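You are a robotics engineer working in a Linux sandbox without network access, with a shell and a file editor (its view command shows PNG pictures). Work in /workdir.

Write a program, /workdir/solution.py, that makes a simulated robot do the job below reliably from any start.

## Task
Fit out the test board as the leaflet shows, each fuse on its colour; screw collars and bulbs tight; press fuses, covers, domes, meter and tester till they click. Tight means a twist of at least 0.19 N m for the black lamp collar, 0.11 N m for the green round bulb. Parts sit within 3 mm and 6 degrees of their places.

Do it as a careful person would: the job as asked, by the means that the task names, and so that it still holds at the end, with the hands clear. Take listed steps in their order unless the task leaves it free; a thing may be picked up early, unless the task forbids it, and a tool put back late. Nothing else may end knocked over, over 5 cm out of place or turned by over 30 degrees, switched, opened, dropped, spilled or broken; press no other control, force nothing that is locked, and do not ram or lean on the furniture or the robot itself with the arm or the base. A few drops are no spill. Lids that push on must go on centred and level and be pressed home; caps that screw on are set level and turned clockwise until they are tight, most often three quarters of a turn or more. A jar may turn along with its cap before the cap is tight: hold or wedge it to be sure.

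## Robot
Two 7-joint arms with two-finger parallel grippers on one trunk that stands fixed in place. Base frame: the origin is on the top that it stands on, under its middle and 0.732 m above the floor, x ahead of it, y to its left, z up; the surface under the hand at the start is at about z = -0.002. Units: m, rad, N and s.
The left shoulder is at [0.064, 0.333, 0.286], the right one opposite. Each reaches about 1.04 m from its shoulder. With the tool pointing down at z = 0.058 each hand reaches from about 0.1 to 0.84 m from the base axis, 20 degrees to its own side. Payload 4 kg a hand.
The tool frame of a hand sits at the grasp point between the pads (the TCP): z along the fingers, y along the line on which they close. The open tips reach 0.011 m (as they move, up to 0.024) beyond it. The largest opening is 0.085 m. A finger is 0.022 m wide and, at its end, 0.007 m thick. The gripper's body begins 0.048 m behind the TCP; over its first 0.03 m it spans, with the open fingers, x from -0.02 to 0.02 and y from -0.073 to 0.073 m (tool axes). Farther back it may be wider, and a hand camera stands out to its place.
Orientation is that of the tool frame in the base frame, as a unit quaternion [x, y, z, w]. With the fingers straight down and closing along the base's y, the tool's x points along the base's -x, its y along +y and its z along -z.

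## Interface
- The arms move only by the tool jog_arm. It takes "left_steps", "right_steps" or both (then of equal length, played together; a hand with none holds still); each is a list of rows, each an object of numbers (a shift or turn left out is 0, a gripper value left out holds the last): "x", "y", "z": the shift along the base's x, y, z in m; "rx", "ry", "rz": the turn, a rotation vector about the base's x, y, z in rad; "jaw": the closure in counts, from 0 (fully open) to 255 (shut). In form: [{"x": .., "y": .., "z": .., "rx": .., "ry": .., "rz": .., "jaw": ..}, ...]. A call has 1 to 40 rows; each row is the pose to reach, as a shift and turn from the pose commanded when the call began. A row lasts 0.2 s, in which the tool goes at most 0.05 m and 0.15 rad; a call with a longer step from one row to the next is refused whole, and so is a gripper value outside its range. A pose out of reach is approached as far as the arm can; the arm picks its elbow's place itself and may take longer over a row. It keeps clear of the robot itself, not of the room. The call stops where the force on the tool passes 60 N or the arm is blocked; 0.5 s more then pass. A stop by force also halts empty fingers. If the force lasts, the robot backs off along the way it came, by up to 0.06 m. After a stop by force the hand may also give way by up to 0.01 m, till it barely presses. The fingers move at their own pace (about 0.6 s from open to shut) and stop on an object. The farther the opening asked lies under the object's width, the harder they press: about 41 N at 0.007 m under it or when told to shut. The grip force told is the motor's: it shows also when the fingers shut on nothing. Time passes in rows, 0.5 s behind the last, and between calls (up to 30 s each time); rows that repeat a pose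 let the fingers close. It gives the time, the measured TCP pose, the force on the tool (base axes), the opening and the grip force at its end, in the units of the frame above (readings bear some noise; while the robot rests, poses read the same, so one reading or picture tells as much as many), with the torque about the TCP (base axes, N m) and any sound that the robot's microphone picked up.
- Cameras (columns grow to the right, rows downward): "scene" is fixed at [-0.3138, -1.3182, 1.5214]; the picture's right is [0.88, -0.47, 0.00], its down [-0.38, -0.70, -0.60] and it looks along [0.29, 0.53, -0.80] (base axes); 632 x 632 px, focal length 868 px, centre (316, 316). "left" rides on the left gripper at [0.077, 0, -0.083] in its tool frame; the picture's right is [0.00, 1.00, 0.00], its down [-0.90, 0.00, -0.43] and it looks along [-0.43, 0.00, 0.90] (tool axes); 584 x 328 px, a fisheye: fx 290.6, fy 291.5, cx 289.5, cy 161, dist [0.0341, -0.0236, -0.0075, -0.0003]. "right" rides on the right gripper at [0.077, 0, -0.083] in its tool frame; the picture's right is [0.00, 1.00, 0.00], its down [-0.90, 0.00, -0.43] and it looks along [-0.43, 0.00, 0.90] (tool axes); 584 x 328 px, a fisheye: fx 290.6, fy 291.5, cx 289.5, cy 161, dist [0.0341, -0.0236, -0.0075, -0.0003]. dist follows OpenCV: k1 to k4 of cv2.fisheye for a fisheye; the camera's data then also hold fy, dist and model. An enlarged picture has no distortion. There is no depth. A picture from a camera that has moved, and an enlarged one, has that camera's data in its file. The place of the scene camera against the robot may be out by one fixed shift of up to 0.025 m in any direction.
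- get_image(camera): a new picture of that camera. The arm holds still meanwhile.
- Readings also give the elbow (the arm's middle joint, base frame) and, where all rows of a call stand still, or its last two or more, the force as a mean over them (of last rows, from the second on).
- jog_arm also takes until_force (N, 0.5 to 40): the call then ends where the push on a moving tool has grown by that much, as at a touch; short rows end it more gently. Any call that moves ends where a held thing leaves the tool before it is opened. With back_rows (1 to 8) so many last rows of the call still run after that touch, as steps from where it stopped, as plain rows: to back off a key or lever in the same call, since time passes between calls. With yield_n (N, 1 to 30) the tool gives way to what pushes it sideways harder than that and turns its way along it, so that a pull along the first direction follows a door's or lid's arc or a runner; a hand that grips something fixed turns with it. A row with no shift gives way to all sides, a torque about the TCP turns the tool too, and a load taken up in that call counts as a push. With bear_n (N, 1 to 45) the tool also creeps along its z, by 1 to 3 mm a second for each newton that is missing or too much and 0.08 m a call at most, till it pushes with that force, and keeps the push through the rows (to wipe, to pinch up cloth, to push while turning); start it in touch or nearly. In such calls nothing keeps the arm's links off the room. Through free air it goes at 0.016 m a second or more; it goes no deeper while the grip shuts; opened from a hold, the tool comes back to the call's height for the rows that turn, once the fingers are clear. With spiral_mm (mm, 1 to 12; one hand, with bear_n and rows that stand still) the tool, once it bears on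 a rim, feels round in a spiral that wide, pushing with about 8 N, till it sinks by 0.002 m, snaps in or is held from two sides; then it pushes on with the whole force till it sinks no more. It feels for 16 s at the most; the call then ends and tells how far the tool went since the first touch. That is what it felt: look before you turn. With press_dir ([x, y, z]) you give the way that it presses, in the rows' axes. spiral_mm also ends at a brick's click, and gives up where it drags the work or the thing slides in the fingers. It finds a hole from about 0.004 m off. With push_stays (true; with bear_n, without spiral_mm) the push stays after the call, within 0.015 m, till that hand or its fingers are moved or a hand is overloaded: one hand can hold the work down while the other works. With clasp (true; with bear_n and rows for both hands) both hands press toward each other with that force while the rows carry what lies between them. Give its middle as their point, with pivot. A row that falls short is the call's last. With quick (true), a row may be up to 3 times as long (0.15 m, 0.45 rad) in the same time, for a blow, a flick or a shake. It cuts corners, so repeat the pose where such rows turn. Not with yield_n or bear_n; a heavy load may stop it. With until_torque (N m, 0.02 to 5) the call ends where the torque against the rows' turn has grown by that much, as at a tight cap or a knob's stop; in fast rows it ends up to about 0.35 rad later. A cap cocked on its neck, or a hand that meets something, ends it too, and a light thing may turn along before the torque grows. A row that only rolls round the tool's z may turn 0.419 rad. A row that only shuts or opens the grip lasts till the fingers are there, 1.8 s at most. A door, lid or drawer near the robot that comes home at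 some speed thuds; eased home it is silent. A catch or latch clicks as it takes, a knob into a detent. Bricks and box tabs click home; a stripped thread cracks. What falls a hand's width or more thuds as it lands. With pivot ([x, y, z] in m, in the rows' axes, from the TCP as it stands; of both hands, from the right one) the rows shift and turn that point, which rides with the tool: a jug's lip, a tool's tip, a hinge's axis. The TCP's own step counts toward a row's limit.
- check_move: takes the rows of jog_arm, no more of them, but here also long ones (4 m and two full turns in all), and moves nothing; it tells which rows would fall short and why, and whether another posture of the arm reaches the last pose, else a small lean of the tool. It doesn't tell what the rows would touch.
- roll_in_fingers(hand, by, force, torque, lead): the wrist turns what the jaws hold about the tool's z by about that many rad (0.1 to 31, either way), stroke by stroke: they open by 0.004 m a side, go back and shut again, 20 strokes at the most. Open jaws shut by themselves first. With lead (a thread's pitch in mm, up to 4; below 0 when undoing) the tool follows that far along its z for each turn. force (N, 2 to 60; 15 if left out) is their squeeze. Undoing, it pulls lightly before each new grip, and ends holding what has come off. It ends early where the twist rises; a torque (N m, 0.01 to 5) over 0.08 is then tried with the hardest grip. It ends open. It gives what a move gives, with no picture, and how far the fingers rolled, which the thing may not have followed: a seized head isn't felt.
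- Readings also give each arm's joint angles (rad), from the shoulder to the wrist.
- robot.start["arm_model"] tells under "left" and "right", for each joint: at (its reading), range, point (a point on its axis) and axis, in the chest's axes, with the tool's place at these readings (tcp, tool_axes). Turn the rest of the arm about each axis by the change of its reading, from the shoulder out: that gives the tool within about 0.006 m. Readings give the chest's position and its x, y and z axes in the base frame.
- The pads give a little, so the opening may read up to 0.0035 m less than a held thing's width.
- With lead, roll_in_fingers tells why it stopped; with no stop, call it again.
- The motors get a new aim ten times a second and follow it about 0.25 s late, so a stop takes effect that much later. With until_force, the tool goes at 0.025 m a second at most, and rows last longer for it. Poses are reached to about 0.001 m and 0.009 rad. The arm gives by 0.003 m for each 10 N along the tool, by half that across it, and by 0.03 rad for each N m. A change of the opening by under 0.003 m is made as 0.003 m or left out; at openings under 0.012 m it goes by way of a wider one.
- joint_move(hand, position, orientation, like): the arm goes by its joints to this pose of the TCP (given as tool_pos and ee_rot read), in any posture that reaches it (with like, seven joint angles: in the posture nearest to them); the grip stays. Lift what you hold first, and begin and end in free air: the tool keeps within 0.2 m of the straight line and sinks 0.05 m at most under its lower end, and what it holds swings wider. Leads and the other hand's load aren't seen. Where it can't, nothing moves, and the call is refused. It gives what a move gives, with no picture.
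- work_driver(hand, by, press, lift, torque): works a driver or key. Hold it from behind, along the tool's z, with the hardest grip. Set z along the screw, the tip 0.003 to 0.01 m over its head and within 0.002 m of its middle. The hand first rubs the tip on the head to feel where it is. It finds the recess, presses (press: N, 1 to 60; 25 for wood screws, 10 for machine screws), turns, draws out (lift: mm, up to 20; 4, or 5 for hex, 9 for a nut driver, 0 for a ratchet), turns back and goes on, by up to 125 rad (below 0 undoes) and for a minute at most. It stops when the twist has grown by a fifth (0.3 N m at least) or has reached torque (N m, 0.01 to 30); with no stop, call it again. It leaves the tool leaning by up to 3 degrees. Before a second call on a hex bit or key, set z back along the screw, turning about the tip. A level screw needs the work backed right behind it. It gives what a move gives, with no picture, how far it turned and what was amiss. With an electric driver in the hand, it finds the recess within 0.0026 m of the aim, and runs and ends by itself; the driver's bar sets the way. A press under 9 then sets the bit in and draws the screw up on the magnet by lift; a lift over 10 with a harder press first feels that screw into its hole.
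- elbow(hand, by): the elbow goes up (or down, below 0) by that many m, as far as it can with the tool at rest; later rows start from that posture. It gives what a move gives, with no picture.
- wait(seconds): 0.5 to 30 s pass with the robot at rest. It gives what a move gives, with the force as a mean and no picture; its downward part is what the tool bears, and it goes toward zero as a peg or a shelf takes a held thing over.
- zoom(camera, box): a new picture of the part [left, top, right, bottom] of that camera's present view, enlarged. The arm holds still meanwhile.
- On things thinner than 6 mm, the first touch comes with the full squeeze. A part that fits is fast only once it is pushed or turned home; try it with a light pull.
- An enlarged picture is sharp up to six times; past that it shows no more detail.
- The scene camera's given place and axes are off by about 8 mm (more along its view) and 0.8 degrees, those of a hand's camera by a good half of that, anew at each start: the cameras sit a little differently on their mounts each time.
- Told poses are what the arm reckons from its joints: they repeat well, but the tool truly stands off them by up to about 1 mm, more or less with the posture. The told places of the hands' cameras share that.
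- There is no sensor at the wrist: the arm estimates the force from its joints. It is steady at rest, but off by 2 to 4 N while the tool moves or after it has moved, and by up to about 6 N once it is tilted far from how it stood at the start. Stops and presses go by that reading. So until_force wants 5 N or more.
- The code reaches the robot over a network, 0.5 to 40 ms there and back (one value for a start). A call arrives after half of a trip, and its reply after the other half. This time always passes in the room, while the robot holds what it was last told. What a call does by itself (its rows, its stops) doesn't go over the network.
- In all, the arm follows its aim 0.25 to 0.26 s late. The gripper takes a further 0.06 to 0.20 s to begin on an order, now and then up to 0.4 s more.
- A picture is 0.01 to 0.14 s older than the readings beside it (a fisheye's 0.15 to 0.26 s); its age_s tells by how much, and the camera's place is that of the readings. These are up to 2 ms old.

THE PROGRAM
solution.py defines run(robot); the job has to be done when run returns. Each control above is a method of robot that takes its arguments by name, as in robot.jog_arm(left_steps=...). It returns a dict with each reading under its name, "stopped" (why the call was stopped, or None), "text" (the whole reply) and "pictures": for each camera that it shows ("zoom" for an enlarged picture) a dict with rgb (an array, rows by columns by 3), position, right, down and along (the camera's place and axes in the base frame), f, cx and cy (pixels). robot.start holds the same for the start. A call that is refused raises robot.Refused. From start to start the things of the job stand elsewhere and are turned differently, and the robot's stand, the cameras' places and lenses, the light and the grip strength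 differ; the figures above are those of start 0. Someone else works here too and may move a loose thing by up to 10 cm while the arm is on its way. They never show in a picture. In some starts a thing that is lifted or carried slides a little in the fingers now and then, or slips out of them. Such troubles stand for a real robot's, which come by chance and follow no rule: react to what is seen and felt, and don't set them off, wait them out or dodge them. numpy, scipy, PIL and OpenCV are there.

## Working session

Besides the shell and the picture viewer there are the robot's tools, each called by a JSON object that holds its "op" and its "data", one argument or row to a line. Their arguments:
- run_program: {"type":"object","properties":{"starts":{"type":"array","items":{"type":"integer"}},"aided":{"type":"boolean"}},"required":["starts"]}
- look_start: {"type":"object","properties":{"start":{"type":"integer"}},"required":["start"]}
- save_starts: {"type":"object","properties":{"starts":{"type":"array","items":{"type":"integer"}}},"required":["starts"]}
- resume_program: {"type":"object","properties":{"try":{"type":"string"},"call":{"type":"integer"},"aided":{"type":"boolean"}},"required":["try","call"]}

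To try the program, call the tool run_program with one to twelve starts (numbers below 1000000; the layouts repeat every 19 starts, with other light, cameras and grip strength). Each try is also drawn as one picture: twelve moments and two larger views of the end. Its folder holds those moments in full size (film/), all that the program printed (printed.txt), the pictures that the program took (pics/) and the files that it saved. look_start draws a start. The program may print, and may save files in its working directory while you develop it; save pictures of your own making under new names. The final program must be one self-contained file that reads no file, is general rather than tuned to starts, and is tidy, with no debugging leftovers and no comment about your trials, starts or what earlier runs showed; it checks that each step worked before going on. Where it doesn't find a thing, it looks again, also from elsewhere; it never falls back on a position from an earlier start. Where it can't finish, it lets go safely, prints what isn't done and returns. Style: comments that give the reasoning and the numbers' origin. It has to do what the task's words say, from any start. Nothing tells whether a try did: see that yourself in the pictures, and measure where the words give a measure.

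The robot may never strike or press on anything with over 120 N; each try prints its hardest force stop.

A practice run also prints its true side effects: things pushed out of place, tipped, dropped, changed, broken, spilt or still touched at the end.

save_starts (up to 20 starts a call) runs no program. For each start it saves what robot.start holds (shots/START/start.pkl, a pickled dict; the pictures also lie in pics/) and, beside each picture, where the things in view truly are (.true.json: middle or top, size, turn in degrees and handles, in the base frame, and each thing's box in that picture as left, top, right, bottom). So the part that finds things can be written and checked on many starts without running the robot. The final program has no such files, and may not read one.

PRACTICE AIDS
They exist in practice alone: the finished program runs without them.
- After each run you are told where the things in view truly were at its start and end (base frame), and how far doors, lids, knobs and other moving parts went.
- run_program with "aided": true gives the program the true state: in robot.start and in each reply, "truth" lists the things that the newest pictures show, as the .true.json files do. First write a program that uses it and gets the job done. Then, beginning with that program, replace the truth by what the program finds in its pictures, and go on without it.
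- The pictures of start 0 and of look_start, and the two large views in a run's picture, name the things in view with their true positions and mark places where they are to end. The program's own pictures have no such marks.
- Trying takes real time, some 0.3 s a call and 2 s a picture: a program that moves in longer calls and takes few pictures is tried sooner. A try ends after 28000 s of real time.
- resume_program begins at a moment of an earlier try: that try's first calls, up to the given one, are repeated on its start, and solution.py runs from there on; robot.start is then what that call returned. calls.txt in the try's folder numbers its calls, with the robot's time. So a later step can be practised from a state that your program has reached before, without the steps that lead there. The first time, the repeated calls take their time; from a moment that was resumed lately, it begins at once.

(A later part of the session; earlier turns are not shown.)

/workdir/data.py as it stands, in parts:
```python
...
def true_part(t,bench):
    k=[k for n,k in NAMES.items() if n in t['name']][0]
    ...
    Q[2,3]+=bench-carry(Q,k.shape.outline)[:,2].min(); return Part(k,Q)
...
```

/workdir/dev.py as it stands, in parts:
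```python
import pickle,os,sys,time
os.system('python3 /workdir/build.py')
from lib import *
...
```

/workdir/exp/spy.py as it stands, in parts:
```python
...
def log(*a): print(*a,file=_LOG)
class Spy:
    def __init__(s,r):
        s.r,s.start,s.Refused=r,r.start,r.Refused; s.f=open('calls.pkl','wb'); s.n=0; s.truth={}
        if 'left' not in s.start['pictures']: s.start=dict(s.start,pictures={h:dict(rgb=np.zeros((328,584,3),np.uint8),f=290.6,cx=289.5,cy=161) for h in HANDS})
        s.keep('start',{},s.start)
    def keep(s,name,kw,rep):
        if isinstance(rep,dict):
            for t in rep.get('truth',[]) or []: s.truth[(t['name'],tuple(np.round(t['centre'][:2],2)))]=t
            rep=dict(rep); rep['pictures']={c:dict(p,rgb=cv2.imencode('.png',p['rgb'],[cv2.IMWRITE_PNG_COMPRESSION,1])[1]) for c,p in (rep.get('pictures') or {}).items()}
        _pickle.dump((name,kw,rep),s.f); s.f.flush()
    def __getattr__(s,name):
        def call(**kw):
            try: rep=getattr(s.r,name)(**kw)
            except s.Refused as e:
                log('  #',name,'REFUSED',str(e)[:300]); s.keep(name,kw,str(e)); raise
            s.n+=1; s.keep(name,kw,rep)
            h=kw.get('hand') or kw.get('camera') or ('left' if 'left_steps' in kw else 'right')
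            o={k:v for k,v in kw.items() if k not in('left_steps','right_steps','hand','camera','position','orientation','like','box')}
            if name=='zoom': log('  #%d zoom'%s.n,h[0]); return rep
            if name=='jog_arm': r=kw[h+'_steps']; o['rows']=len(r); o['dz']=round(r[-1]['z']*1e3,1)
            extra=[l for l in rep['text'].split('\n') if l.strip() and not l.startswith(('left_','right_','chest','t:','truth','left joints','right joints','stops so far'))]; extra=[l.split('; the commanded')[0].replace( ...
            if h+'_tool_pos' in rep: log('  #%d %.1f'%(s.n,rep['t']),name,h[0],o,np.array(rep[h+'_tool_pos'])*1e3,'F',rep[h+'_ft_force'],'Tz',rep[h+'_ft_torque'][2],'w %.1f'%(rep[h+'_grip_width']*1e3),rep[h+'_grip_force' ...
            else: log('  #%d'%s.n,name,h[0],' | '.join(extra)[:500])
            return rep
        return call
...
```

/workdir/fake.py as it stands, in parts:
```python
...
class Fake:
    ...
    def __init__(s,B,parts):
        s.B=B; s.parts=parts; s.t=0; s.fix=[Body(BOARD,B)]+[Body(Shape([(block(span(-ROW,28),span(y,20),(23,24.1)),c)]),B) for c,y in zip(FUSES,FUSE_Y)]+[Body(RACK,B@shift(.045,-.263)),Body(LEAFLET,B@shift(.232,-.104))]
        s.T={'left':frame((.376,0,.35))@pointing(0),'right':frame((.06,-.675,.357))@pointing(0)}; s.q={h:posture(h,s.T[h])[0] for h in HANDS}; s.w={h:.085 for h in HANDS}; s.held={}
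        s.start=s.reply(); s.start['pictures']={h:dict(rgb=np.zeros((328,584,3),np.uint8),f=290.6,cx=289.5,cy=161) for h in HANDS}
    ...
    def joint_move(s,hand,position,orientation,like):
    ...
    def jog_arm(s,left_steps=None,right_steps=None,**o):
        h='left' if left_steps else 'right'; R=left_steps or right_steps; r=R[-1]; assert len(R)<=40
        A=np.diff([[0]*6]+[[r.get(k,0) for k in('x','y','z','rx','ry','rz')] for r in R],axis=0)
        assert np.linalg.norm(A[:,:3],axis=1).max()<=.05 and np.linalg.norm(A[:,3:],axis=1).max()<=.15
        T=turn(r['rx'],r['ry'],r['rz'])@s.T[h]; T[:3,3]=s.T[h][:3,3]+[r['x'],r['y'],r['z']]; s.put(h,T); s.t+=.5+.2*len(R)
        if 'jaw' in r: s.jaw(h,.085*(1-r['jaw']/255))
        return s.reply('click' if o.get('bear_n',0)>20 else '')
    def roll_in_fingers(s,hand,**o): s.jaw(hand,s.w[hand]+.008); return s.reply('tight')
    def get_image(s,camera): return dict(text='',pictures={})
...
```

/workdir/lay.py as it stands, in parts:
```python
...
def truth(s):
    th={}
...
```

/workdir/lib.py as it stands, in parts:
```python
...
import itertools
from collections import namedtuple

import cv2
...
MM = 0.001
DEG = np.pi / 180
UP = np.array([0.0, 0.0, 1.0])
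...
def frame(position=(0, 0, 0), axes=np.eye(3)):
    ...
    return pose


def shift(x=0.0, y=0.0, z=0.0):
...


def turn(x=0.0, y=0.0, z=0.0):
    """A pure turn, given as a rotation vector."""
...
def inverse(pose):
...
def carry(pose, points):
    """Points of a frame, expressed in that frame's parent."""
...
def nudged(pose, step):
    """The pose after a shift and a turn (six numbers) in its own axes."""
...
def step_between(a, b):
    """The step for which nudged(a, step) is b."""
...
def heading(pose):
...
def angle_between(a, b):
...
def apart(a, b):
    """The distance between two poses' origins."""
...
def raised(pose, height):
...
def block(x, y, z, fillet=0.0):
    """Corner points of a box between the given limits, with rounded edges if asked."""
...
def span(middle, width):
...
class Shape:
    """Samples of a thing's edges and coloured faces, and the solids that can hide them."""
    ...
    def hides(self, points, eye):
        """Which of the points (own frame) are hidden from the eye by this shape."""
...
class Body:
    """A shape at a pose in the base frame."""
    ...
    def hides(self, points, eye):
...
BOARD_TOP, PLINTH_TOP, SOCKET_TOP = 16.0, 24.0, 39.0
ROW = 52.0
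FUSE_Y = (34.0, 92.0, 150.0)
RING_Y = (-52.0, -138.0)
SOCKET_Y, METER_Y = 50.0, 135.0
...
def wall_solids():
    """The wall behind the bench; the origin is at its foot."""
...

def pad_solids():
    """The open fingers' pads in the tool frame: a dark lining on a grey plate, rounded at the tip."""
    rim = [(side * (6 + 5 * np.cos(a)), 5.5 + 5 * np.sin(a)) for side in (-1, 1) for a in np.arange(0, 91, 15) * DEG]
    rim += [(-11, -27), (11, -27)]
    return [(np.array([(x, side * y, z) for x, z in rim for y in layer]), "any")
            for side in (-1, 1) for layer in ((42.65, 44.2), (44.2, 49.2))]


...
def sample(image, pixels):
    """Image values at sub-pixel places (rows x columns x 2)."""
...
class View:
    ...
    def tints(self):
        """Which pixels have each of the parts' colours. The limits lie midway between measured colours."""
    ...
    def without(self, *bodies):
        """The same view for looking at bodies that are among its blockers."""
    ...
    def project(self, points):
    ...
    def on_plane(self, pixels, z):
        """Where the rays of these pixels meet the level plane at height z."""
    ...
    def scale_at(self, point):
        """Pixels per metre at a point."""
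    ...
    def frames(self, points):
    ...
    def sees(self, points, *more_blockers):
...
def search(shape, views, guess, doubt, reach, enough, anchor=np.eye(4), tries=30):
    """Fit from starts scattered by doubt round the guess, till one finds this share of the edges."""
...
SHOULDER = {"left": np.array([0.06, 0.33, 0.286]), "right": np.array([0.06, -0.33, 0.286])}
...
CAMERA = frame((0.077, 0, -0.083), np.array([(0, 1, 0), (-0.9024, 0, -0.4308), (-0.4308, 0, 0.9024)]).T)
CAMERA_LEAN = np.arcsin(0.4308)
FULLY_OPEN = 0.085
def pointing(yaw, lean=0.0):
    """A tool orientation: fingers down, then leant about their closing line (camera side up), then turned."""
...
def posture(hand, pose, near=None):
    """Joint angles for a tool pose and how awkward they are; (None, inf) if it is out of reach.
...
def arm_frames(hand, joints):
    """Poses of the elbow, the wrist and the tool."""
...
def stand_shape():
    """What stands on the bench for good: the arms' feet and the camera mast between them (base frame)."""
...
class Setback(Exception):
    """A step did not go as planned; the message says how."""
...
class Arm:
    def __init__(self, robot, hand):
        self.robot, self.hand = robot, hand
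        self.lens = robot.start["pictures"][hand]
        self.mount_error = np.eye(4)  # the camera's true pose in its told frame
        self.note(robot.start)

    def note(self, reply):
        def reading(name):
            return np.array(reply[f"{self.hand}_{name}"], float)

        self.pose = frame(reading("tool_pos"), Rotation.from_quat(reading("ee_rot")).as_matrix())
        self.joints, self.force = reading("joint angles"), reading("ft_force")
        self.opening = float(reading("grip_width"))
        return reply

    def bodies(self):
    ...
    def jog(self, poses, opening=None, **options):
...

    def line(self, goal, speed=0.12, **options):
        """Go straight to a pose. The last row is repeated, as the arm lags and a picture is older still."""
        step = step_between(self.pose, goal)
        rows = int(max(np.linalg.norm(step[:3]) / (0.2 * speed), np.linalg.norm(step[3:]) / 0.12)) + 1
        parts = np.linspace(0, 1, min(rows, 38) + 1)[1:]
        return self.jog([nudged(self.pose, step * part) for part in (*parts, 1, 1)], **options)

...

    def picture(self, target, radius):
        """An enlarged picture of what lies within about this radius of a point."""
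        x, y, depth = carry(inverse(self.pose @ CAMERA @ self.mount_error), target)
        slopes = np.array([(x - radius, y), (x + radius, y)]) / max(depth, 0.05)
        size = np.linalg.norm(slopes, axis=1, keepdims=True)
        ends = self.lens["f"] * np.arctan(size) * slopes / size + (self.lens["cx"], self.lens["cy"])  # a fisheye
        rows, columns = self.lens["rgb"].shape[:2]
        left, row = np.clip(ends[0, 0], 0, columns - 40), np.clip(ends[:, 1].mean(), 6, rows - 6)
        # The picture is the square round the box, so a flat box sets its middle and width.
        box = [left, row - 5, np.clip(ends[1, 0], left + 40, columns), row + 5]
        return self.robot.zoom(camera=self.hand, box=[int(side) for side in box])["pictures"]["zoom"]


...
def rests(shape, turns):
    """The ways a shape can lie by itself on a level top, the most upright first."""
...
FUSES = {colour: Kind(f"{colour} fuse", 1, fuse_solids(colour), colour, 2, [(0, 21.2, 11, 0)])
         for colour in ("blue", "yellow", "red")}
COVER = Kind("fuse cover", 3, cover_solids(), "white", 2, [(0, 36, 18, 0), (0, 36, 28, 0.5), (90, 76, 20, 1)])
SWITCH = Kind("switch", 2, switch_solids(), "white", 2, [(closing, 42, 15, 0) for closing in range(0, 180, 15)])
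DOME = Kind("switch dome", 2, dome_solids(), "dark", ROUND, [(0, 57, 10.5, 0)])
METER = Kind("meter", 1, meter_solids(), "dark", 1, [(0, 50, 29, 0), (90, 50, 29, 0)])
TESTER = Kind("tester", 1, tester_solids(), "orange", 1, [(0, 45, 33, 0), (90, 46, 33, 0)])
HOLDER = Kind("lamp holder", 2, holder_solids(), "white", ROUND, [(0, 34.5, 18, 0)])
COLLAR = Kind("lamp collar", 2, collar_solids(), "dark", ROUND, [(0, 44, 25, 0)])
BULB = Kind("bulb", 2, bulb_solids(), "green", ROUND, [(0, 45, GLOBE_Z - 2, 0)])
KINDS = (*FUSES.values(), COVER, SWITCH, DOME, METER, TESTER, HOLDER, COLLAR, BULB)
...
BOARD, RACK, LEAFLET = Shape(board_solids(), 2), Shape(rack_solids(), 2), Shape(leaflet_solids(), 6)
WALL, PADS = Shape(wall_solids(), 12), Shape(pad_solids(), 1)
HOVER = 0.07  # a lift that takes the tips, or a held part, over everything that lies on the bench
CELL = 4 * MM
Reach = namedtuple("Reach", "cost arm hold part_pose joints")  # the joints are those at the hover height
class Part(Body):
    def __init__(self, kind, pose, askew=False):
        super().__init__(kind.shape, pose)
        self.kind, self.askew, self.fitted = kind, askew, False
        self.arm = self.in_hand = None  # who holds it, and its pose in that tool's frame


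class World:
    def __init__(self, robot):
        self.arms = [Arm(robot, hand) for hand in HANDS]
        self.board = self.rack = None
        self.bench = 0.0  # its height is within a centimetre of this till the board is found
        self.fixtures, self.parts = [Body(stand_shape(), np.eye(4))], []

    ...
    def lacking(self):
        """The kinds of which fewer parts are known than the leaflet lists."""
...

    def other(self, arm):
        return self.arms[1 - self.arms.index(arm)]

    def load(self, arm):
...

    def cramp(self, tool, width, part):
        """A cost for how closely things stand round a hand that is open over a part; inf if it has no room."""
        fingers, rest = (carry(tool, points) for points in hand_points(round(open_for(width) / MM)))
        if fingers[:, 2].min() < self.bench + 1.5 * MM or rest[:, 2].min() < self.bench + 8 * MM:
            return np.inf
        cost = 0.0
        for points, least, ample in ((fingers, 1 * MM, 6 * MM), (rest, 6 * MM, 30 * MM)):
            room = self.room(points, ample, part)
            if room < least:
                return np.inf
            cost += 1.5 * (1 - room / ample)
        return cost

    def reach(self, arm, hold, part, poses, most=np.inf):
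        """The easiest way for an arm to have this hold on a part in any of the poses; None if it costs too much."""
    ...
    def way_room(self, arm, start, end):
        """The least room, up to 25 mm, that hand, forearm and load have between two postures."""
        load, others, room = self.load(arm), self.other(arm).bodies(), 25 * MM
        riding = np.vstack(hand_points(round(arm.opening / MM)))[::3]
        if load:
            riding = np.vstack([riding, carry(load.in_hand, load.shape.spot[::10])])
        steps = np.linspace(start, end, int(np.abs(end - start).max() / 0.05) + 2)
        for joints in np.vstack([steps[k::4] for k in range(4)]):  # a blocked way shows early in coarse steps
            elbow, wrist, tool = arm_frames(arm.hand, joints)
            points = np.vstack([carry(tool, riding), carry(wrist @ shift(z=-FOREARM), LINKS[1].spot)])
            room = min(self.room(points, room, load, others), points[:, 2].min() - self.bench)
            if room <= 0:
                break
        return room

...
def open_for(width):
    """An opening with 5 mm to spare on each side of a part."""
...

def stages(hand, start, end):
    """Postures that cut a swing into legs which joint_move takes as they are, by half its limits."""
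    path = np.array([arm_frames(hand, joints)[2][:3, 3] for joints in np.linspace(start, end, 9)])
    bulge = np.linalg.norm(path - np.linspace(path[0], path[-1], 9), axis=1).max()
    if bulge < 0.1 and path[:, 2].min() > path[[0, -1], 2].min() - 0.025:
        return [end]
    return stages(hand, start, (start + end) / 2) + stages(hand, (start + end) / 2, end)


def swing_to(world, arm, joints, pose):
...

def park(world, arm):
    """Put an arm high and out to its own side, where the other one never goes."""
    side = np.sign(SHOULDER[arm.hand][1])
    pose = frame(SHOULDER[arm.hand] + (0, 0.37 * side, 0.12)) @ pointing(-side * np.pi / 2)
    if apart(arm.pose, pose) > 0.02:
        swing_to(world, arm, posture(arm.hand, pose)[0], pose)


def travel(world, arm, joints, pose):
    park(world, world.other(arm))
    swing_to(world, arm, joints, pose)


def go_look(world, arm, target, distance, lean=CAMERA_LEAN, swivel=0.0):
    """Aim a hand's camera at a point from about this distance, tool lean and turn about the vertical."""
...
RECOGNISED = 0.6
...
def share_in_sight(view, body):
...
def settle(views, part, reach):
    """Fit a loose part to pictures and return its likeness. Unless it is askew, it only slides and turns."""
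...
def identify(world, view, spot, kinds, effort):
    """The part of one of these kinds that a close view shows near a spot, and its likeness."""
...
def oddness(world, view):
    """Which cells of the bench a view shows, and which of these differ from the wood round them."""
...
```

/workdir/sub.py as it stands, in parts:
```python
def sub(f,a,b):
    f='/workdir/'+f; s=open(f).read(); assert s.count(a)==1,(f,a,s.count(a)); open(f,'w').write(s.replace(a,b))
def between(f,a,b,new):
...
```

```bash
cd /workdir && cat > src/65_setup.py <<'EOF'


# ----------------------------------------------------------------------------
# Finding the board, and truing the cameras on it
# ----------------------------------------------------------------------------

def patches(world, view):
    """Middles of the spots that have a fuse's colour and about the 560 square mm of a patch on the board."""
    for colour in FUSES:
        _, _, stats, middles = cv2.connectedComponentsWithStats(view.tints[colour].astype(np.uint8))
        for area, middle in zip(stats[1:, cv2.CC_STAT_AREA], middles[1:]):
            point = view.on_plane(middle, world.bench + PLINTH_TOP * MM)
            if 200 < area / (view.scale_at(point) * MM) ** 2 < 1100:
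                yield point


def board_guesses(world, view):
    """Board poses that would put two of its three patches on spots of colour."""
    for (p, q), (a, b) in itertools.product(itertools.combinations(patches(world, view), 2),
                                            itertools.permutations(FUSE_Y, 2)):
        along = (p - q) / ((a - b) * MM)
        if abs(np.linalg.norm(along) - 1) < 0.1:
            yield (frame((p + q) / 2) @ turn(z=np.arctan2(-along[0], along[1]))
                   @ shift(ROW * MM, -(a + b) / 2 * MM, -PLINTH_TOP * MM))


def find_board(world):
    for ahead, swivel, aside in itertools.product((0.33, 0.15), (0, 1.5), (0, -0.35, 0.35)):
        target = np.array([ahead, aside, 0])
        with suppress(Setback):
            view = world.view(look_at(world, target, OVERVIEW, swivel), target, 0.45)
            for guess in board_guesses(world, view):
                pose, support = search(BOARD, [view], guess, (0.01, 0.01, 0.01, 0.015, 0.015, 0.03), 6 * MM, 0.6, tries=3)
                if support > 0.55:
                    world.board = Body(BOARD, pose)
                    return world.fixtures.append(world.board)
    raise Setback("the board is nowhere to be seen")


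def calibrate(world, arm):
    """Find how a camera truly sits on its hand, and with that where the board truly is.

    Seen from several sides the board must come out level and in one place, and the open fingers must come
    out on the tool. Each misfit is divided by how well it can be measured.
    """
    board, sightings, pads = world.board, [], []

    def misfits(x):
        pose = nudged(board.pose, x[6:])
        return np.concatenate(
            [step_between(pose, nudged(told, x[:6]) @ seen) / (4e-4, 4e-4, 8e-4, 3e-3, 3e-3, 1e-3)
             for told, seen in sightings]
            + [step_between(tool, nudged(told, x[:6]) @ seen)[:3] / 2e-4 for tool, told, seen in pads]
            + [pose[2, :2] / 1e-3, x[:3] / 5e-3, x[3:6] / 1e-2])

    arm.fingers(FULLY_OPEN)
    for k, swivel in enumerate(np.array([100, 0, -100, -50, 50, 150]) * DEG):
        distance, lean = (0.5, CAMERA_LEAN) if k % 2 else (0.36, 0.0)
        go_look(world, arm, board.middle, distance, lean, swivel)
        view = world.view(arm, board.middle, 0.68 * distance).without(board)
        pose, support = search(BOARD, [view], board.pose, [0.01] * 3 + [0.02] * 3, 8 * MM, 0.7)
        trace("calibrate", arm.hand, round(support, 2))
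        if support > 0.55:
            sightings.append((view.told, inverse(view.pose) @ pose))
        if len(sightings) >= 3:
            x = least_squares(misfits, np.zeros(12), x_scale=MM).x
            view.pose, view.blockers = nudged(view.told, x[:6]), []
            pose, support = search(PADS, [view], arm.pose, [0.003] * 6, 3 * MM, 0.75, CAMERA)
            pads[:] = [(arm.pose, view.told, inverse(view.pose) @ pose)]
            x = least_squares(misfits, x, x_scale=MM).x
            trace("pads", round(support, 2), x * 1e3, np.abs(misfits(x)).max())
            if support > 0.5 and np.abs(misfits(x)).max() < 8:
                arm.mount_error, pose = nudged(np.eye(4), x[:6]), nudged(board.pose, x[6:])
                board.pose, world.bench = frame(pose[:3, 3]) @ turn(z=heading(pose)), pose[2, 3]
                trace("board", pose[:3, 3] * 1e3, heading(pose) / DEG)
                return
    raise Setback(f"the {arm.hand} camera's pictures of the board do not agree")


def find_fixtures(world):
    """Find the rack beside the board, the leaflet behind it and the wall behind that."""
    board = world.board.pose
    sought = {RACK: shift(0.045, -0.265), LEAFLET: shift(0.22, -0.1), WALL: shift(0.435)}
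    target = carry(board, (0.2, -0.3, 0))
    for swivel in (0, 1.2, -1.2, 2.4):
        view = world.view(look_at(world, target, OVERVIEW, swivel), target, 0.42).without(world.wall)
        for shape, place in list(sought.items()):
            pose, support = search(shape, [view], board @ place, (0.02, 0.02, MM, MM, MM, 0.04), 12 * MM, 0.7)
            trace("fixture", round(support, 2), step_between(board, pose) * 1e3)
            if support > 0.5:
                world.fixtures.append(Body(shape, pose))
                view.blockers.append(world.fixtures[-1])
                del sought[shape]
        if not sought:
            world.fixtures.remove(world.wall)
            return world.fixtures.append(Body(OTHER_WORK, board))
    raise Setback("the rack, the leaflet and the wall were not all found, so moving low is not safe")


def read_colours(world):
    """Which fuse belongs in each of the three pairs of clips."""
    spots = [carry(world.board.pose, block(span(-ROW, 12), span(y, 8), [PLINTH_TOP] * 2) * MM) for y in FUSE_Y]
    for swivel in (0, 1.2, -1.2):
        view = world.view(look_at(world, spots[1][0], OVERVIEW, swivel), spots[1][0], 0.12)
        colours = [colour for spot in spots for colour in FUSES
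                   if sample(np.float32(view.tints[colour]), view.project(spot[None])).mean() > 0.5]
        if sorted(colours) == sorted(FUSES):
            return colours
    raise Setback("the colours under the fuse clips could not be read")
EOF
cat >> src/70_finding.py <<'EOF'


def recognise(world, arm, spot, efforts):
    """Take a close look at a spot, and note the part that lies there, if any."""
    view = world.view(arm, spot, 0.09).without(*world.low_fixtures())
    best, best_likeness = None, RECOGNISED
    for effort in efforts:
        # Odd attitudes are tried only for what is missing, and have to fit better: they fit more by chance.
        part, found = identify(world, view, spot, world.lacking() if effort else KINDS, effort)
        trace("  identify", effort, part and part.kind.name, round(found, 2), spot * 1e3)
        if found - 0.04 * effort > best_likeness and world.has_place_for(part):
            best, best_likeness = part, found - 0.04 * effort
        if best_likeness > 0.72:
            break
    if best:
        world.parts.append(best)
        trace("FOUND", best.kind.name, best.middle * 1e3, round(angle_between(best.pose[:3, 2], UP) / DEG), best.askew)
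    return best


def observe(world, arm, target, radius):
    """Bring the list of loose parts up to date round a point. Returns the view and the cells that it shows."""
    view = world.view(arm, target, radius)
    for part in world.loose():
        open_view = view.without(part)
        if share_in_sight(open_view, part) > 0.7 and settle([open_view], copy.copy(part), 5 * MM) < 0.35:
            trace("GONE", part.kind.name, part.middle * 1e3)
            world.parts.remove(part)
            view = open_view
    tried = np.zeros(world.cells.shape[:2], bool)
    while True:
        seen, odd = oddness(world, view)
        # Smoothing over 12 mm leaves little of the gaps between the planks, and a peak on each thing.
        lumps = cv2.GaussianBlur(np.float32(odd), (0, 0), 12 * MM / CELL) * ~tried
        if lumps.max() < 0.45:
            break
        cell = world.cells.reshape(-1, 3)[lumps.argmax()]
        spot = view.on_plane(view.project(cell), world.bench + 18 * MM)
        part = recognise(world, arm, spot, (0, 1, 2) if len(world.lacking()) <= 3 else (0,))
        tried |= np.linalg.norm(world.cells - cell, axis=2) < (0.02 if part else 0.04)
        view.blockers += [part] if part else []
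    return view, seen


def comb(world, arm, view):
    """Look for missing parts on top of the board and the rack, where their colour shows most."""
    cells = world.cells + 0.03 * UP
    low = world.low_fixtures()
    over = np.any([body.hides(world.cells.reshape(-1, 3), body.middle + UP) for body in low], 0)
    over = (over & view.without(*low).sees(cells.reshape(-1, 3))).reshape(cells.shape[:2])
    for kind in world.lacking():
        tinted = sample(np.float32(view.tints[kind.colour]), view.project(cells)) * over
        lumps = cv2.GaussianBlur(tinted, (0, 0), 10 * MM / CELL)
        while lumps.max() > 0.2 and kind in world.lacking():
            spot = cells.reshape(-1, 3)[lumps.argmax()]
            lumps[np.linalg.norm(cells - spot, axis=2) < 0.035] = 0
            recognise(world, arm, spot, (2,))


def hunt(world, kinds, looks, near=None):
    """Look the bench over, each time from elsewhere, till no part of these kinds is missing."""
    promise = np.ones(world.cells.shape[:2], np.float32)
    if near is not None:
        promise += 20 * np.exp(-np.sum((world.cells - near)[..., :2] ** 2, 2) / 0.12 ** 2)
    for body in set(world.fixtures) - set(world.low_fixtures()):
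        promise[body.hides(world.cells.reshape(-1, 3), body.middle + 10 * UP).reshape(promise.shape)] *= 0.1
    for look in range(looks):
        if not set(kinds) & set(world.lacking()):
            return
        target = world.cells.reshape(-1, 3)[np.argmax(promise * cv2.GaussianBlur(
            promise, (0, 0), 0.12 / CELL, borderType=cv2.BORDER_CONSTANT))]
        promise[np.linalg.norm(world.cells - target, axis=2) < 0.1] *= 0.5
        trace("hunt", look, carry(inverse(world.board.pose), target) * 1e3, [kind.name for kind in world.lacking()])
        with suppress(Setback):
            arm = look_at(world, target, OVERVIEW, (0, 0, 1.5, -1.5)[look % 4])
            view, seen = observe(world, arm, target, 0.45)
            promise[seen] *= 0.1
            if (near is not None or look > 3) and view.frames(world.board.middle):
                comb(world, arm, view)
EOF
cat > src/80_handling.py <<'EOF'


# ----------------------------------------------------------------------------
# Picking parts up and laying them down
# ----------------------------------------------------------------------------

TOUCH = 8.0  # N; clear of the 2 to 6 N by which the force reading is off
Plan = namedtuple("Plan", "cost part take put")


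def plan_move(world, part, goals, most=np.inf):
    """The easiest way to take a part and, with the same hold, put it in one of these poses."""
    best = None
    for hold, arm in itertools.product(part.kind.holds, world.arms):
        cost = hold.cost + (0.7 if is_parked(arm) else 0)
        take = world.reach(arm, hold, part, part.kind.alike(part.pose), most - cost)
        put = take and world.reach(arm, hold, part, goals, most - cost - take.cost)
        if put:
            best = Plan(cost + take.cost + put.cost, part, take, put)
            most = best.cost - 0.2
    return best


def free_spots(world, part):
    """Roomy places on the bench in easy reach, the best first."""
    rated = []
    for spot in world.cells[25:-25:10, 20:-50:10].reshape(-1, 3):
        away = min(np.linalg.norm((spot - shoulder)[:2]) for shoulder in SHOULDER.values())
        room = world.room(spot[None] + 10 * MM * UP, 0.12, part)
        if room > part.shape.radius:
            rated.append((abs(away - 0.42) + 0.15 * np.linalg.norm(spot - part.middle) - 4 * room, spot))
    spots = []
    for _, spot in sorted(rated, key=lambda item: item[0]):
        if all(np.linalg.norm(spot - other) > 0.15 for other in spots):
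            spots.append(spot)
    return spots[:4]


def plan_regrip(world, part, goals):
    """A move to a free place on the bench from which the part can be put in one of these poses.

    A part that cannot be righted in one go is laid on its side first.
    """
    spots, best = free_spots(world, part), None
    for rest in part.kind.rests:
        if best or rest is not part.kind.rests[0] and rest[2, 2] < part.pose[2, 2] + 0.3:
            break
        for spot, yaw in itertools.product(spots, np.arange(0, 360, 30) * DEG):
            stage, most = frame(spot) @ turn(z=yaw) @ rest, best.cost - 0.3 if best else np.inf
            first = plan_move(world, part, part.kind.alike(stage), most)
            if first:
                pose, part.pose = part.pose, stage
                second = plan_move(world, part, goals, min(most - first.cost, 12))
                part.pose = pose
                cost = first.cost + (second.cost if second else 12)
                if cost < most:
                    best = first._replace(cost=cost)
    return best


def grip(world, part, arm, hold):
    """From over a part, go down round it, looking twice on the way, as it may have been moved."""
    for height in (0.035, 0.0):
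        view = world.view(arm, part.middle, 0.07).without(part)
        before = part.pose
        found = settle([view], part, 6 * MM)
        trace("  settle", round(found, 2), step_between(before, part.pose) * 1e3)
        if found < RECOGNISED - 0.1:
            world.parts.remove(part)
            raise Setback(f"the {part.kind.name} is not where it was")
        tool = part.pose @ hold.pose
        if world.cramp(tool, hold.width, part, spare=0.0) == np.inf:
            raise Setback(f"there is no room round the {part.kind.name}")
        if np.linalg.norm((tool - arm.pose)[:2, 3]) > 2 * MM or angle_between(tool[:3, 1], arm.pose[:3, 1]) > 3 * DEG:
            arm.line(raised(tool, arm.pose[2, 3] - tool[2, 3]))
        arm.lower(raised(tool, height))
        if apart(arm.pose, raised(tool, height)) > 3 * MM:
            raise Setback(f"the fingers met something on the way down to the {part.kind.name}")
    arm.fingers(0.0)
    if not -4.5 * MM < arm.opening - hold.width < 2.5 * MM:  # the pads give by up to 3.5 mm
        arm.fingers(open_for(max(hold.width, arm.opening)))
        raise Setback(f"the fingers did not close on the {part.kind.name}")
    part.arm, part.hold, part.in_hand = arm, hold, inverse(arm.pose) @ part.pose


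def pick(world, part, take):
    arm, part.pose = take.arm, take.part_pose
    arm.fingers(open_for(take.hold.width))
    travel(world, arm, take.joints, raised(part.pose @ take.hold.pose, HOVER))
    observe(world, arm, part.middle, 0.16)
    if part not in world.parts:
        raise Setback(f"the {part.kind.name} has been moved")
    grip(world, part, arm, take.hold)
    arm.line(raised(arm.pose, HOVER))


def check_hold(view, part):
    """Measure how a part sits in the fingers, in which it may have slid or turned."""
    part.pose, support = search(part.shape, [view.without(part)], part.pose, (0.003, 0.0004, 0.003, 0.01, 0.1, 0.01),
                                3 * MM, 0.72, part.hold.pose, tries=20)
    trace("  in hand", round(support, 2), step_between(part.pose @ part.hold.pose, part.arm.pose) * 1e3)
    if support < 0.4:
        raise Setback(f"the {part.kind.name} does not sit in the fingers as it should")
    part.in_hand = inverse(part.arm.pose) @ part.pose


def let_go(part):
    arm, part.arm = part.arm, None
    part.pose = arm.pose @ part.in_hand
    arm.fingers(open_for(part.hold.width))
    arm.line(raised(arm.pose, HOVER))


def lay_down(world, part, put):
    """Set a held part on the bench, after a look that the place is still free."""
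    arm = part.arm
    travel(world, arm, put.joints, raised(put.part_pose @ put.hold.pose, HOVER))
    view, _ = observe(world, arm, put.part_pose[:3, 3], 0.16)
    if world.room(carry(put.part_pose, part.shape.spot), 5 * MM, part) < 5 * MM:
        raise Setback("the free place has been taken")
    with suppress(Setback):
        check_hold(view, part)
    tool = put.part_pose @ inverse(part.in_hand)
    arm.line(raised(tool, 0.03))
    arm.lower(raised(tool, -1 * MM))
    let_go(part)
    part.pose, part.askew = put.part_pose, False
EOF
cat > src/85_job.py <<'EOF'


# ----------------------------------------------------------------------------
# Fitting the parts to the board
# ----------------------------------------------------------------------------

class Seat:
    """A part's place on the board (mm), from how high above it begins to go in, and what makes it fast."""

    def __init__(self, kind, x, y, z, entry, clicks=False, twist=0.0):
        self.kind, self.pose, self.entry = kind, shift(x * MM, y * MM, z * MM), entry * MM
        self.clicks, self.twist = clicks, twist
        self.part, self.done = None, False
        self.failures = Counter()  # per part


def leaflet_steps(colours):
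    """Steps 2 to 10 of the leaflet. The twists are half as much again as the task's least."""
    return [[Seat(FUSES[colour], -ROW, y, 26.2, 16, clicks=True) for colour, y in zip(colours, FUSE_Y)],
            [Seat(COVER, -ROW, y, PLINTH_TOP, 24, clicks=True) for y in FUSE_Y],
            [Seat(SWITCH, -ROW, y, PLINTH_TOP, 5) for y in RING_Y],
            [Seat(DOME, -ROW, y, PLINTH_TOP, 39, clicks=True) for y in RING_Y],
            [Seat(METER, ROW, METER_Y, BOARD_TOP, 19, clicks=True)],
            [Seat(TESTER, ROW, SOCKET_Y, SOCKET_TOP - 20, 20, clicks=True)],
            [Seat(HOLDER, ROW, y, PLINTH_TOP, 5) for y in RING_Y],
            [Seat(COLLAR, ROW, y, PLINTH_TOP + 4, 26, twist=1.5 * 0.19) for y in RING_Y],
            [Seat(BULB, ROW, y, PLINTH_TOP + 8, 22, twist=1.5 * 0.11) for y in RING_Y]]


def seat_in_view(world, view, seat):
    """A seat's pose as this very view has it, which cancels what is left of the arm's and the camera's errors."""
    pose, support = search(BOARD, [view.without(world.board)], world.board.pose,
                           (0.002, 0.002, 0.001, 0.002, 0.002, 0.005), 2.5 * MM, 0.6, seat.pose, tries=8)
    trace("  board", round(support, 2), ((pose - world.board.pose) @ seat.pose)[:3, 3] * 1e3)
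    if support < 0.4:
        raise Setback("the board does not look as it should")
    return pose @ seat.pose


def nearest_alike(part, pose):
    return max(part.kind.alike(pose), key=lambda alike: alike[:3, 1] @ part.pose[:3, 1])


def insert(world, part, seat, put):
    """Bring a held part over its seat, line it up by sight and lower it till it bears."""
    arm = part.arm
    travel(world, arm, put.joints, raised(put.part_pose @ put.hold.pose, HOVER))
    for attempt in range(4):
        view = world.view(arm, put.part_pose[:3, 3], 0.1)
        check_hold(view, part)
        tool = nearest_alike(part, seat_in_view(world, view, seat)) @ inverse(part.in_hand)
        if world.cramp(tool, part.hold.width, part, spare=0.0) == np.inf:
            raise Setback(f"the {part.kind.name} has slid too far in the fingers")
        if attempt:
            arm.lower(raised(tool, -2 * MM))
            trace("  lowered", (arm.pose - tool)[:3, 3] * 1e3)
            # Clips and latches begin to bear up to 6 mm before home; a part on a rim stands higher.
            if arm.pose[2, 3] - tool[2, 3] < min(0.5 * seat.entry, 9 * MM):
                return
        arm.line(raised(tool, seat.entry + 5 * MM))
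    raise Setback(f"the {part.kind.name} does not go in")


def press(arm):
    """Push down, a little harder each time, till something clicks. Push fits take up to 45 N."""
    for force in (22, 34, 45):
        if not arm.heard:
            arm.jog([arm.pose] * 10, bear_n=force, press_dir=(0, 0, -1))
    arm.jog([arm.pose] * 6, bear_n=5, press_dir=(0, 0, -1))  # eases the arm's spring before the next move
    return bool(arm.heard)


def screw(world, seat):
    """Turn the part that stands on a seat clockwise, from straight above, till it is tight."""
    part, upright = seat.part, seat.kind.holds[0]
    arm = part.arm
    if arm and angle_between(arm.pose[:3, 2], -UP) > 2 * DEG:
        let_go(part)
    if not part.arm:
        part.pose = world.board.pose @ seat.pose
        takes = [world.reach(arm, upright, part, part.kind.alike(part.pose)) for arm in world.arms]
        if not any(takes):
            raise Setback(f"no hand gets straight over the {part.kind.name}")
        take = min(filter(None, takes), key=lambda take: take.cost + is_parked(take.arm))
        arm, part.pose = take.arm, take.part_pose
        travel(world, arm, take.joints, raised(part.pose @ upright.pose, HOVER))
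        arm.fingers(open_for(upright.width))
        for height in (0.03, 0.0):
            view = world.view(arm, part.middle, 0.1)
            arm.lower(raised(nearest_alike(part, seat_in_view(world, view, seat)) @ upright.pose, height))
    part.arm = None
    for _ in range(6):
        reply = arm.roll(12, seat.twist)
        if "torque" in (reply["stopped"] or ""):
            return arm
    raise Setback(f"the {part.kind.name} does not get tight")


def inspect(world, arm, seat):
    """From above, check that a part sits within the task's 3 mm and 6 degrees of its place."""
    part = seat.part
    view = world.view(arm, part.middle, 0.1)
    place = nearest_alike(part, seat_in_view(world, view, seat))
    pose, support = search(part.shape, [view.without(part, *[p for p in world.parts if p.fitted])], place, (0.002, 0.002, 0.003, 0.03, 0.03, 0.05), 4 * MM, 0.7,
                           tries=6)
    trace("  inspect", round(support, 2), step_between(place, pose) * 1e3)
    part.pose = nearest_alike(part, world.board.pose @ seat.pose)


def choose(world, seats):
    """The next move toward filling one of these seats, and its seat, which is None for a change of grip."""
    best, its_seat = None, None
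    pairs = [(part, seat) for seat in seats for part in world.loose() if part.kind is seat.kind]
    for part, seat in pairs:
        penalty = 5 * seat.failures[part]
        plan = plan_move(world, part, seat.kind.alike(world.board.pose @ seat.pose),
                         best.cost - penalty if best else np.inf)
        if plan:
            best, its_seat = plan._replace(cost=plan.cost + penalty), seat
    for part, seat in pairs:
        best = best or plan_regrip(world, part, seat.kind.alike(world.board.pose @ seat.pose))
    if not best:
        raise Setback(f"no {seats[0].kind.name} can be got at")
    return best, its_seat


def advance(world, seats):
    """Do the next thing toward filling these open seats of one step."""
    seat = next((seat for seat in seats if seat.part), None)
    if seat is None:
        part = next((part for part in world.parts if part.arm), None)
        if part:
            hold = part.hold._replace(pose=inverse(part.in_hand))
            puts = [(world.reach(part.arm, hold, part, seat.kind.alike(world.board.pose @ seat.pose)), seat)
                    for seat in seats if seat.kind is part.kind and not seat.failures[part]]
            puts = [(put, seat) for put, seat in puts if put]
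            if puts:
                put, seat = min(puts, key=lambda item: item[0].cost)
            else:
                return put_aside(world, part)
        else:
            hunt(world, [seat.kind for seat in seats], 8, world.last_seen)
            plan, seat = choose(world, seats)
            part, put = plan.part, plan.put
            trace("==", part.kind.name, plan.take.arm.hand, "lean", round(put.hold.lean / DEG), "cost",
                  round(plan.take.cost, 2), round(put.cost, 2), "to", seat and seat.pose[:2, 3] * 1e3)
            world.last_seen = part.middle
            pick(world, part, plan.take)
        if seat is None:
            return lay_down(world, part, put)
        part.arm.heard = None
        seat.failures[part] += 1
        insert(world, part, seat, put)
        if seat.clicks and not press(part.arm):
            raise Setback(f"the {part.kind.name} did not click")
        seat.part, part.fitted, arm = part, True, part.arm
    if seat.twist:
        arm = screw(world, seat)
        arm.line(raised(arm.pose, HOVER))
    else:
        let_go(seat.part)
    inspect(world, arm, seat)
    seat.done = True


def put_aside(world, part):
    hold = part.hold._replace(pose=inverse(part.in_hand))
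    for rest in part.kind.rests:
        poses = [alike for spot in free_spots(world, part) for yaw in np.arange(0, 360, 30) * DEG
                 for alike in part.kind.alike(frame(spot) @ turn(z=yaw) @ rest)]
        if put := world.reach(part.arm, hold, part, poses):
            return lay_down(world, part, put)
    raise Setback(f"there is no place to put the {part.kind.name} down")


def regroup(world):
    """After a setback: strike off a part that has left the fingers, and bring the hands up out of the work."""
    for arm in world.arms:
        part = world.load(arm)
        if part:
            arm.fingers(0.0)
            if arm.opening < part.hold.width - 6 * MM:
                world.parts.remove(part)
                world.last_seen = arm.pose[:3, 3]
        rise = world.bench + 0.13 - arm.pose[2, 3]
        if rise > 0:
            arm.line(raised(arm.pose, rise))


def run(robot):
    world, steps = World(robot), leaflet_steps(FUSES)
    try:
        find_board(world)
        for arm in world.arms:
            calibrate(world, arm)
        steps = leaflet_steps(read_colours(world))
        find_fixtures(world)
        hunt(world, KINDS, 8)
        checkpoint(world, steps)
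        for step in steps:
            moves_left = 4 + 6 * len(step)
            while seats := [seat for seat in step if not seat.done]:
                moves_left -= 1
                if moves_left < 0:
                    raise Setback(f"too many tries at the {seats[0].kind.name}")
                try:
                    advance(world, seats)
                    checkpoint(world, steps)
                except Setback as setback:
                    print(f"Trying again: {setback}")
                    trace("SETBACK", setback)
                    regroup(world)
    except Setback as setback:
        print(f"Giving up: {setback}")
    for arm in world.arms:
        park(world, arm)
    undone = [seat.kind.name for step in steps for seat in step if not seat.done]
    print(f"Not done: {', '.join(undone)}" if undone else "The board is fitted out.")
EOF
python3 - <<'EOF'
import sys; sys.path.insert(0,'/workdir')
from sub import *
sub('src/00_head.py','from collections import namedtuple\n','from collections import Counter, namedtuple\nfrom contextlib import suppress\n')
sub('src/15_things.py','def pad_solids():','''def other_work_solids():
    """The bench beyond this job's share, where other kits and their leaflets stand (board frame)."""
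    return [(block((-450, 450), y, (0, 120)), "any") for y in ((700, 1500), (-1400, -680))] + [
        (block((170, 450), y, (0, 280)), "any") for y in ((700, 1500), (-1400, -720))]


def pad_solids():''')
sub('src/50_world.py','WALL, PADS = Shape(wall_solids(), 12), Shape(pad_solids(), 1)','WALL, OTHER_WORK, PADS = Shape(wall_solids(), 12), Shape(other_work_solids(), 50), Shape(pad_solids(), 1)')
sub('src/50_world.py','''        self.board = self.rack = None
''','''        self.board = self.last_seen = None
        self.wall = Body(WALL, shift(0.58))  # till the real one is found, the hands stay this near
''')
sub('src/50_world.py','[Body(stand_shape(), np.eye(4))], []','[Body(stand_shape(), np.eye(4)), self.wall], []')
sub('src/50_world.py','self.arm = self.in_hand = None  # who holds it, and its pose','self.arm = self.hold = self.in_hand = None  # who holds it, how, and its pose')
sub('src/50_world.py','''    def other(self''','''    def loose(self):
        return [part for part in self.parts if not part.fitted and not part.arm]

    def low_fixtures(self):
        """What a part may come to lie on."""
        return [body for body in self.fixtures if body.shape in (BOARD, RACK)]

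    def has_place_for(self, part):
        """Whether a part could lie there: its middle is not inside anything else that is known."""
        return self.room(part.middle[None], 5 * MM) >= 5 * MM

    def other(self''')
sub('src/50_world.py','def cramp(self, tool, width, part):','def cramp(self, tool, width, part, spare=1 * MM):')
sub('src/50_world.py','''self.bench + 1.5 * MM or rest[:, 2].min() < self.bench + 8 * MM''','''self.bench + spare or rest[:, 2].min() < self.bench + 6 * spare''')
sub('src/50_world.py','((fingers, 1 * MM, 6 * MM), (rest, 6 * MM, 30 * MM))','((fingers, 2 * spare - 1 * MM, 6 * MM), (rest, 6 * spare, 30 * MM))')
sub('src/50_world.py','points[:, 2].min() - self.bench)','points[:, 2].min() - self.bench - TALLEST)')
sub('src/50_world.py','CELL = 4 * MM','TALLEST = 0.05  # what lies on the bench is lower than this, and may have been moved\nCELL = 4 * MM')
sub('src/40_arm.py','''        self.opening = float(reading("grip_width"))
''','''        self.opening = float(reading("grip_width"))
        self.heard = reply.get("heard") or self.heard
''')
sub('src/40_arm.py','''        self.note(robot.start)''','''        self.heard = None  # the last sound since this was cleared
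        self.note(robot.start)''')
between('src/40_arm.py','    def line(self','    def picture(self','''    def rows_to(self, goal, speed):
        """Poses along a straight way. The last is repeated, as the arm lags and a picture is older still."""
        step = step_between(self.pose, goal)
        rows = int(max(np.linalg.norm(step[:3]) / (0.2 * speed), np.linalg.norm(step[3:]) / 0.12)) + 1
        return [nudged(self.pose, step * part) for part in (*np.linspace(0, 1, min(rows, 38) + 1)[1:], 1, 1)]

    def line(self, goal):
        expect_free(self.jog(self.rows_to(goal, 0.12)))

    def lower(self, goal):
        """Go slowly toward a pose, and stop at a touch."""
        self.jog(self.rows_to(goal, 0.025), until_force=TOUCH)

    def fingers(self, opening):
        self.jog([self.pose] * 2, opening)

    def roll(self, angle, torque):
        return self.note(self.robot.roll_in_fingers(hand=self.hand, by=angle, force=20, torque=torque, lead=2))

    def swing(self, joints, pose=None):
        """Go by the joints to a posture."""
        pose = arm_frames(self.hand, joints)[2] if pose is None else pose
        expect_free(self.note(self.robot.joint_move(
            hand=self.hand, position=pose[:3, 3].tolist(), like=joints.tolist(),
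            orientation=Rotation.from_matrix(pose[:3, :3]).as_quat().tolist())))

''')
sub('src/40_arm.py','''LINKS = ''','''def expect_free(reply):
    if reply["stopped"]:
        raise Setback(f"a move was cut short: {reply['stopped']}")


TOUCH = 8.0  # N; clear of the 2 to 6 N by which the force reading is off
LINKS = ''')
sub('src/80_handling.py','TOUCH = 8.0  # N; clear of the 2 to 6 N by which the force reading is off\n','')
between('src/60_moves.py','def park(world','def travel(','''def rest_pose(arm):
    """High and out to the arm's own side, where the other one never goes."""
    side = np.sign(SHOULDER[arm.hand][1])
    return frame(SHOULDER[arm.hand] + (0, 0.37 * side, 0.12)) @ pointing(-side * np.pi / 2)


def is_parked(arm):
    return apart(arm.pose, rest_pose(arm)) < 0.02


def park(world, arm):
    if not is_parked(arm):
        swing_to(world, arm, posture(arm.hand, rest_pose(arm))[0], rest_pose(arm))


''')
open('/workdir/src/60_moves.py','a').write('''

def look_at(world, target, distance, swivel):
    """Look down on a point with the arm that gets there more easily, and return that arm."""
    first, second = sorted(world.arms, key=lambda arm: np.linalg.norm(target - SHOULDER[arm.hand]) + 0.1 * is_parked(arm))
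    with suppress(Setback):
        go_look(world, first, target, distance, swivel=swivel)
        return first
    go_look(world, second, target, distance, swivel=swivel)
    return second
''')
sub('src/60_moves.py','def stages(','OVERVIEW = 0.55  # from this height one picture takes in half of the work area\n\n\ndef stages(')
open('/workdir/build.py','w').write('''"""build.py [final | extra files]: src/*.py -> lib.py (and solution.py). `final` strips the trace()/checkpoint() statements."""
import ast,glob,sys
src=''.join(open(f).read() for f in sorted(glob.glob('/workdir/src/*.py')))
open('/workdir/lib.py','w').write(src+"\\ntrace=print\\ndef checkpoint(*a): pass\\n")
if sys.argv[1:]==['final']:
    lines=src.split('\\n'); drop=set()
    for n in ast.walk(ast.parse(src)):
        if isinstance(n,ast.Expr) and isinstance(n.value,ast.Call) and getattr(n.value.func,'id','') in('trace','checkpoint'): drop|=set(range(n.lineno-1,n.end_lineno))
    open('/workdir/solution.py','w').write('\\n'.join(l for i,l in enumerate(lines) if i not in drop).rstrip('\\n')+'\\n')
elif len(sys.argv)>1:
    open('/workdir/solution.py','w').write(src.rstrip('\\n')+'\\n'+''.join(open(f).read() for f in sys.argv[1:]))
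''')
sub('exp/spy.py','class Spy:','''trace=log
def snapshot(world,steps):
    sh=[BOARD,RACK,LEAFLET,WALL,OTHER_WORK]
    return dict(bench=world.bench,mount=[a.mount_error for a in world.arms],lens=[{k:a.lens[k] for k in('f','cx','cy')} for a in world.arms],fix=[(sh.index(b.shape),b.pose) for b in world.fixtures[1:]],
      parts=[(KINDS.index(p.kind),p.pose,p.askew,p.fitted) for p in world.parts],done=[[s.done for s in st] for st in steps])
def restore(robot,d):
    world=World(robot); steps=leaflet_steps(FUSES); sh=[BOARD,RACK,LEAFLET,WALL,OTHER_WORK]
    world.fixtures[1:]=[Body(sh[i],p) for i,p in d['fix']]; world.board=world.fixtures[1]; world.bench=d['bench']
    for a,m,l in zip(world.arms,d['mount'],d['lens']): a.mount_error=m; a.lens=dict(a.lens,**l)
    for k,p,a,f in d['parts']: world.parts.append(Part(KINDS[k],p,a)); world.parts[-1].fitted=f
    for st,D in zip(steps,d['done']):
        for s,x in zip(st,D): s.done=x
    return world,steps
_SNAP={}
def checkpoint(world,steps):
    n=world.arms[0].robot.n; _SNAP[n]=snapshot(world,steps); _pickle.dump(_SNAP,open('snap.pkl','wb')); log('CHECKPOINT',n,'cpu %.0f'%_time.process_time())
class Spy:''')
sub('fake.py',"return s.reply('click' if o.get('bear_n',0)>20 else '')","return dict(s.reply(),heard='snap' if o.get('bear_n',0)>20 else None)")
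sub('fake.py',"return s.reply('tight')","return s.reply('','the twist at the wrist rose to the torque asked for')")
sub('fake.py',"Body(LEAFLET,B@shift(.232,-.104))]","Body(Shape([(block((0,5),span(y,100),(0,300)),'white') for y in range(-750,1000,100)],20),B@shift(.435)),Body(LEAFLET,B@shift(.232,-.104))]")
EOF
cat exp/fake1.py; cat > exp/fake1.py <<'EOF'
import sys,os; sys.path.insert(0,'/workdir'); os.makedirs('/tmp/w',exist_ok=True); os.system('cd /workdir; python3 build.py exp/spy.py'); os.chdir('/tmp/w')
from fake import *
import solution
B=shift(.336,-.145,-.006)@turn(z=14*DEG)
P=[true_part(t,-.006) for t in truth(4)]+[Part(BULB,shift(.203,-.267,-.006)@turn(z=-2.6)@BULB.rests[0]),Part(BULB,shift(.706,-.465,-.006)@turn(z=2.3)@BULB.rests[0])]
F=Fake(B,P); solution.run(F)
for p in P: print(p.kind.name,step_between(B,p.pose)*1e3)
EOF
timeout 560 python3 exp/fake1.py; grep -v "#" /tmp/w/log.txt | cut -c1-150 | head -90
```

```text
import sys; sys.path.insert(0,'/workdir')
from fake import *
B,V,P=load(99); P.append(Part(BULB,frame((.19,-.28,B[2,3]+.0225))@turn(z=3.3)@turn(y=78*DEG)@shift(z=-.0525)))
r=Fake(B,P); r.start['truth']=truth(4)
import solution; solution.run(r)
Giving up: the left camera's pictures of the board do not agree
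Not done: blue fuse, yellow fuse, red fuse, fuse cover, fuse cover, fuse cover, switch, switch, switch dome, switch dome, meter, tester, lamp holder, lamp holder, lamp collar, lamp collar, bulb, bulb
switch [  313.59   397.96     0.       0.       0.   -1431.17]
lamp holder [ 114.72 -391.38    0.      0.      0.   2914.7 ]
switch [ 185.18  184.69    0.      0.      0.   -122.17]
lamp holder [  17.45 -359.91    0.      0.      0.    383.97]
red fuse [  174.57   476.94     0.1     -0.      -0.   -2408.55]
yellow fuse [  196.05   253.09     0.1     -0.      -0.   -3089.23]
blue fuse [ -37.83  377.36    0.1     0.      0.   1082.1 ]
fuse cover [  -37.04   268.95     0.       0.       0.   -1047.2 ]
fuse cover [  54.84  339.83    0.      0.      0.   2600.54]
fuse cover [ -239.37   366.81     0.      -0.      -0.   -2652.9 ]
switch dome [ 207.64  340.89    0.      0.      0.   -366.52]
switch dome [  -26.85  -496.24     0.       0.       0.   -1274.09]
meter [  160.92  -185.44     0.      -0.      -0.   -2391.1 ]
tester [-230.17 -208.76   -1.1    20.56 -156.18  261.26]
lamp collar [135.62 -71.95   0.     0.     0.   645.77]
lamp collar [  65.58 -530.63    0.      0.      0.    261.8 ]
bulb [ -123.64   -75.5     10.63  1802.76   269.92 -2267.38]
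bulb [  298.62  -432.32    10.63 -1345.18   811.78  1691.88]
calibrate left 0.76
calibrate left 0.72
calibrate left 0.78
pads 0.47 [-0.13  0.93  1.3   2.64  0.51 -1.05 -0.06 -0.43 -1.47 -1.59 -3.44  1.23] 0.9847564249359178
calibrate left 0.71
pads 0.48 [-0.07  0.82  1.34  2.25  0.26 -0.46 -0.12 -0.43 -1.5  -1.54 -3.38  0.57] 1.1169636393411342
calibrate left 0.72
pads 0.43 [-0.14  0.75  1.28  2.14  0.54 -1.07 -0.2  -0.36 -1.47 -1.56 -3.38  1.27] 1.1917984600623432
calibrate left 0.81
pads 0.43 [ 0.05  0.54  1.1   1.57  0.01  1.48 -0.13 -0.35 -1.32 -1.33 -3.27 -1.26] 1.1085685532074228
cpu 4.984625474
```

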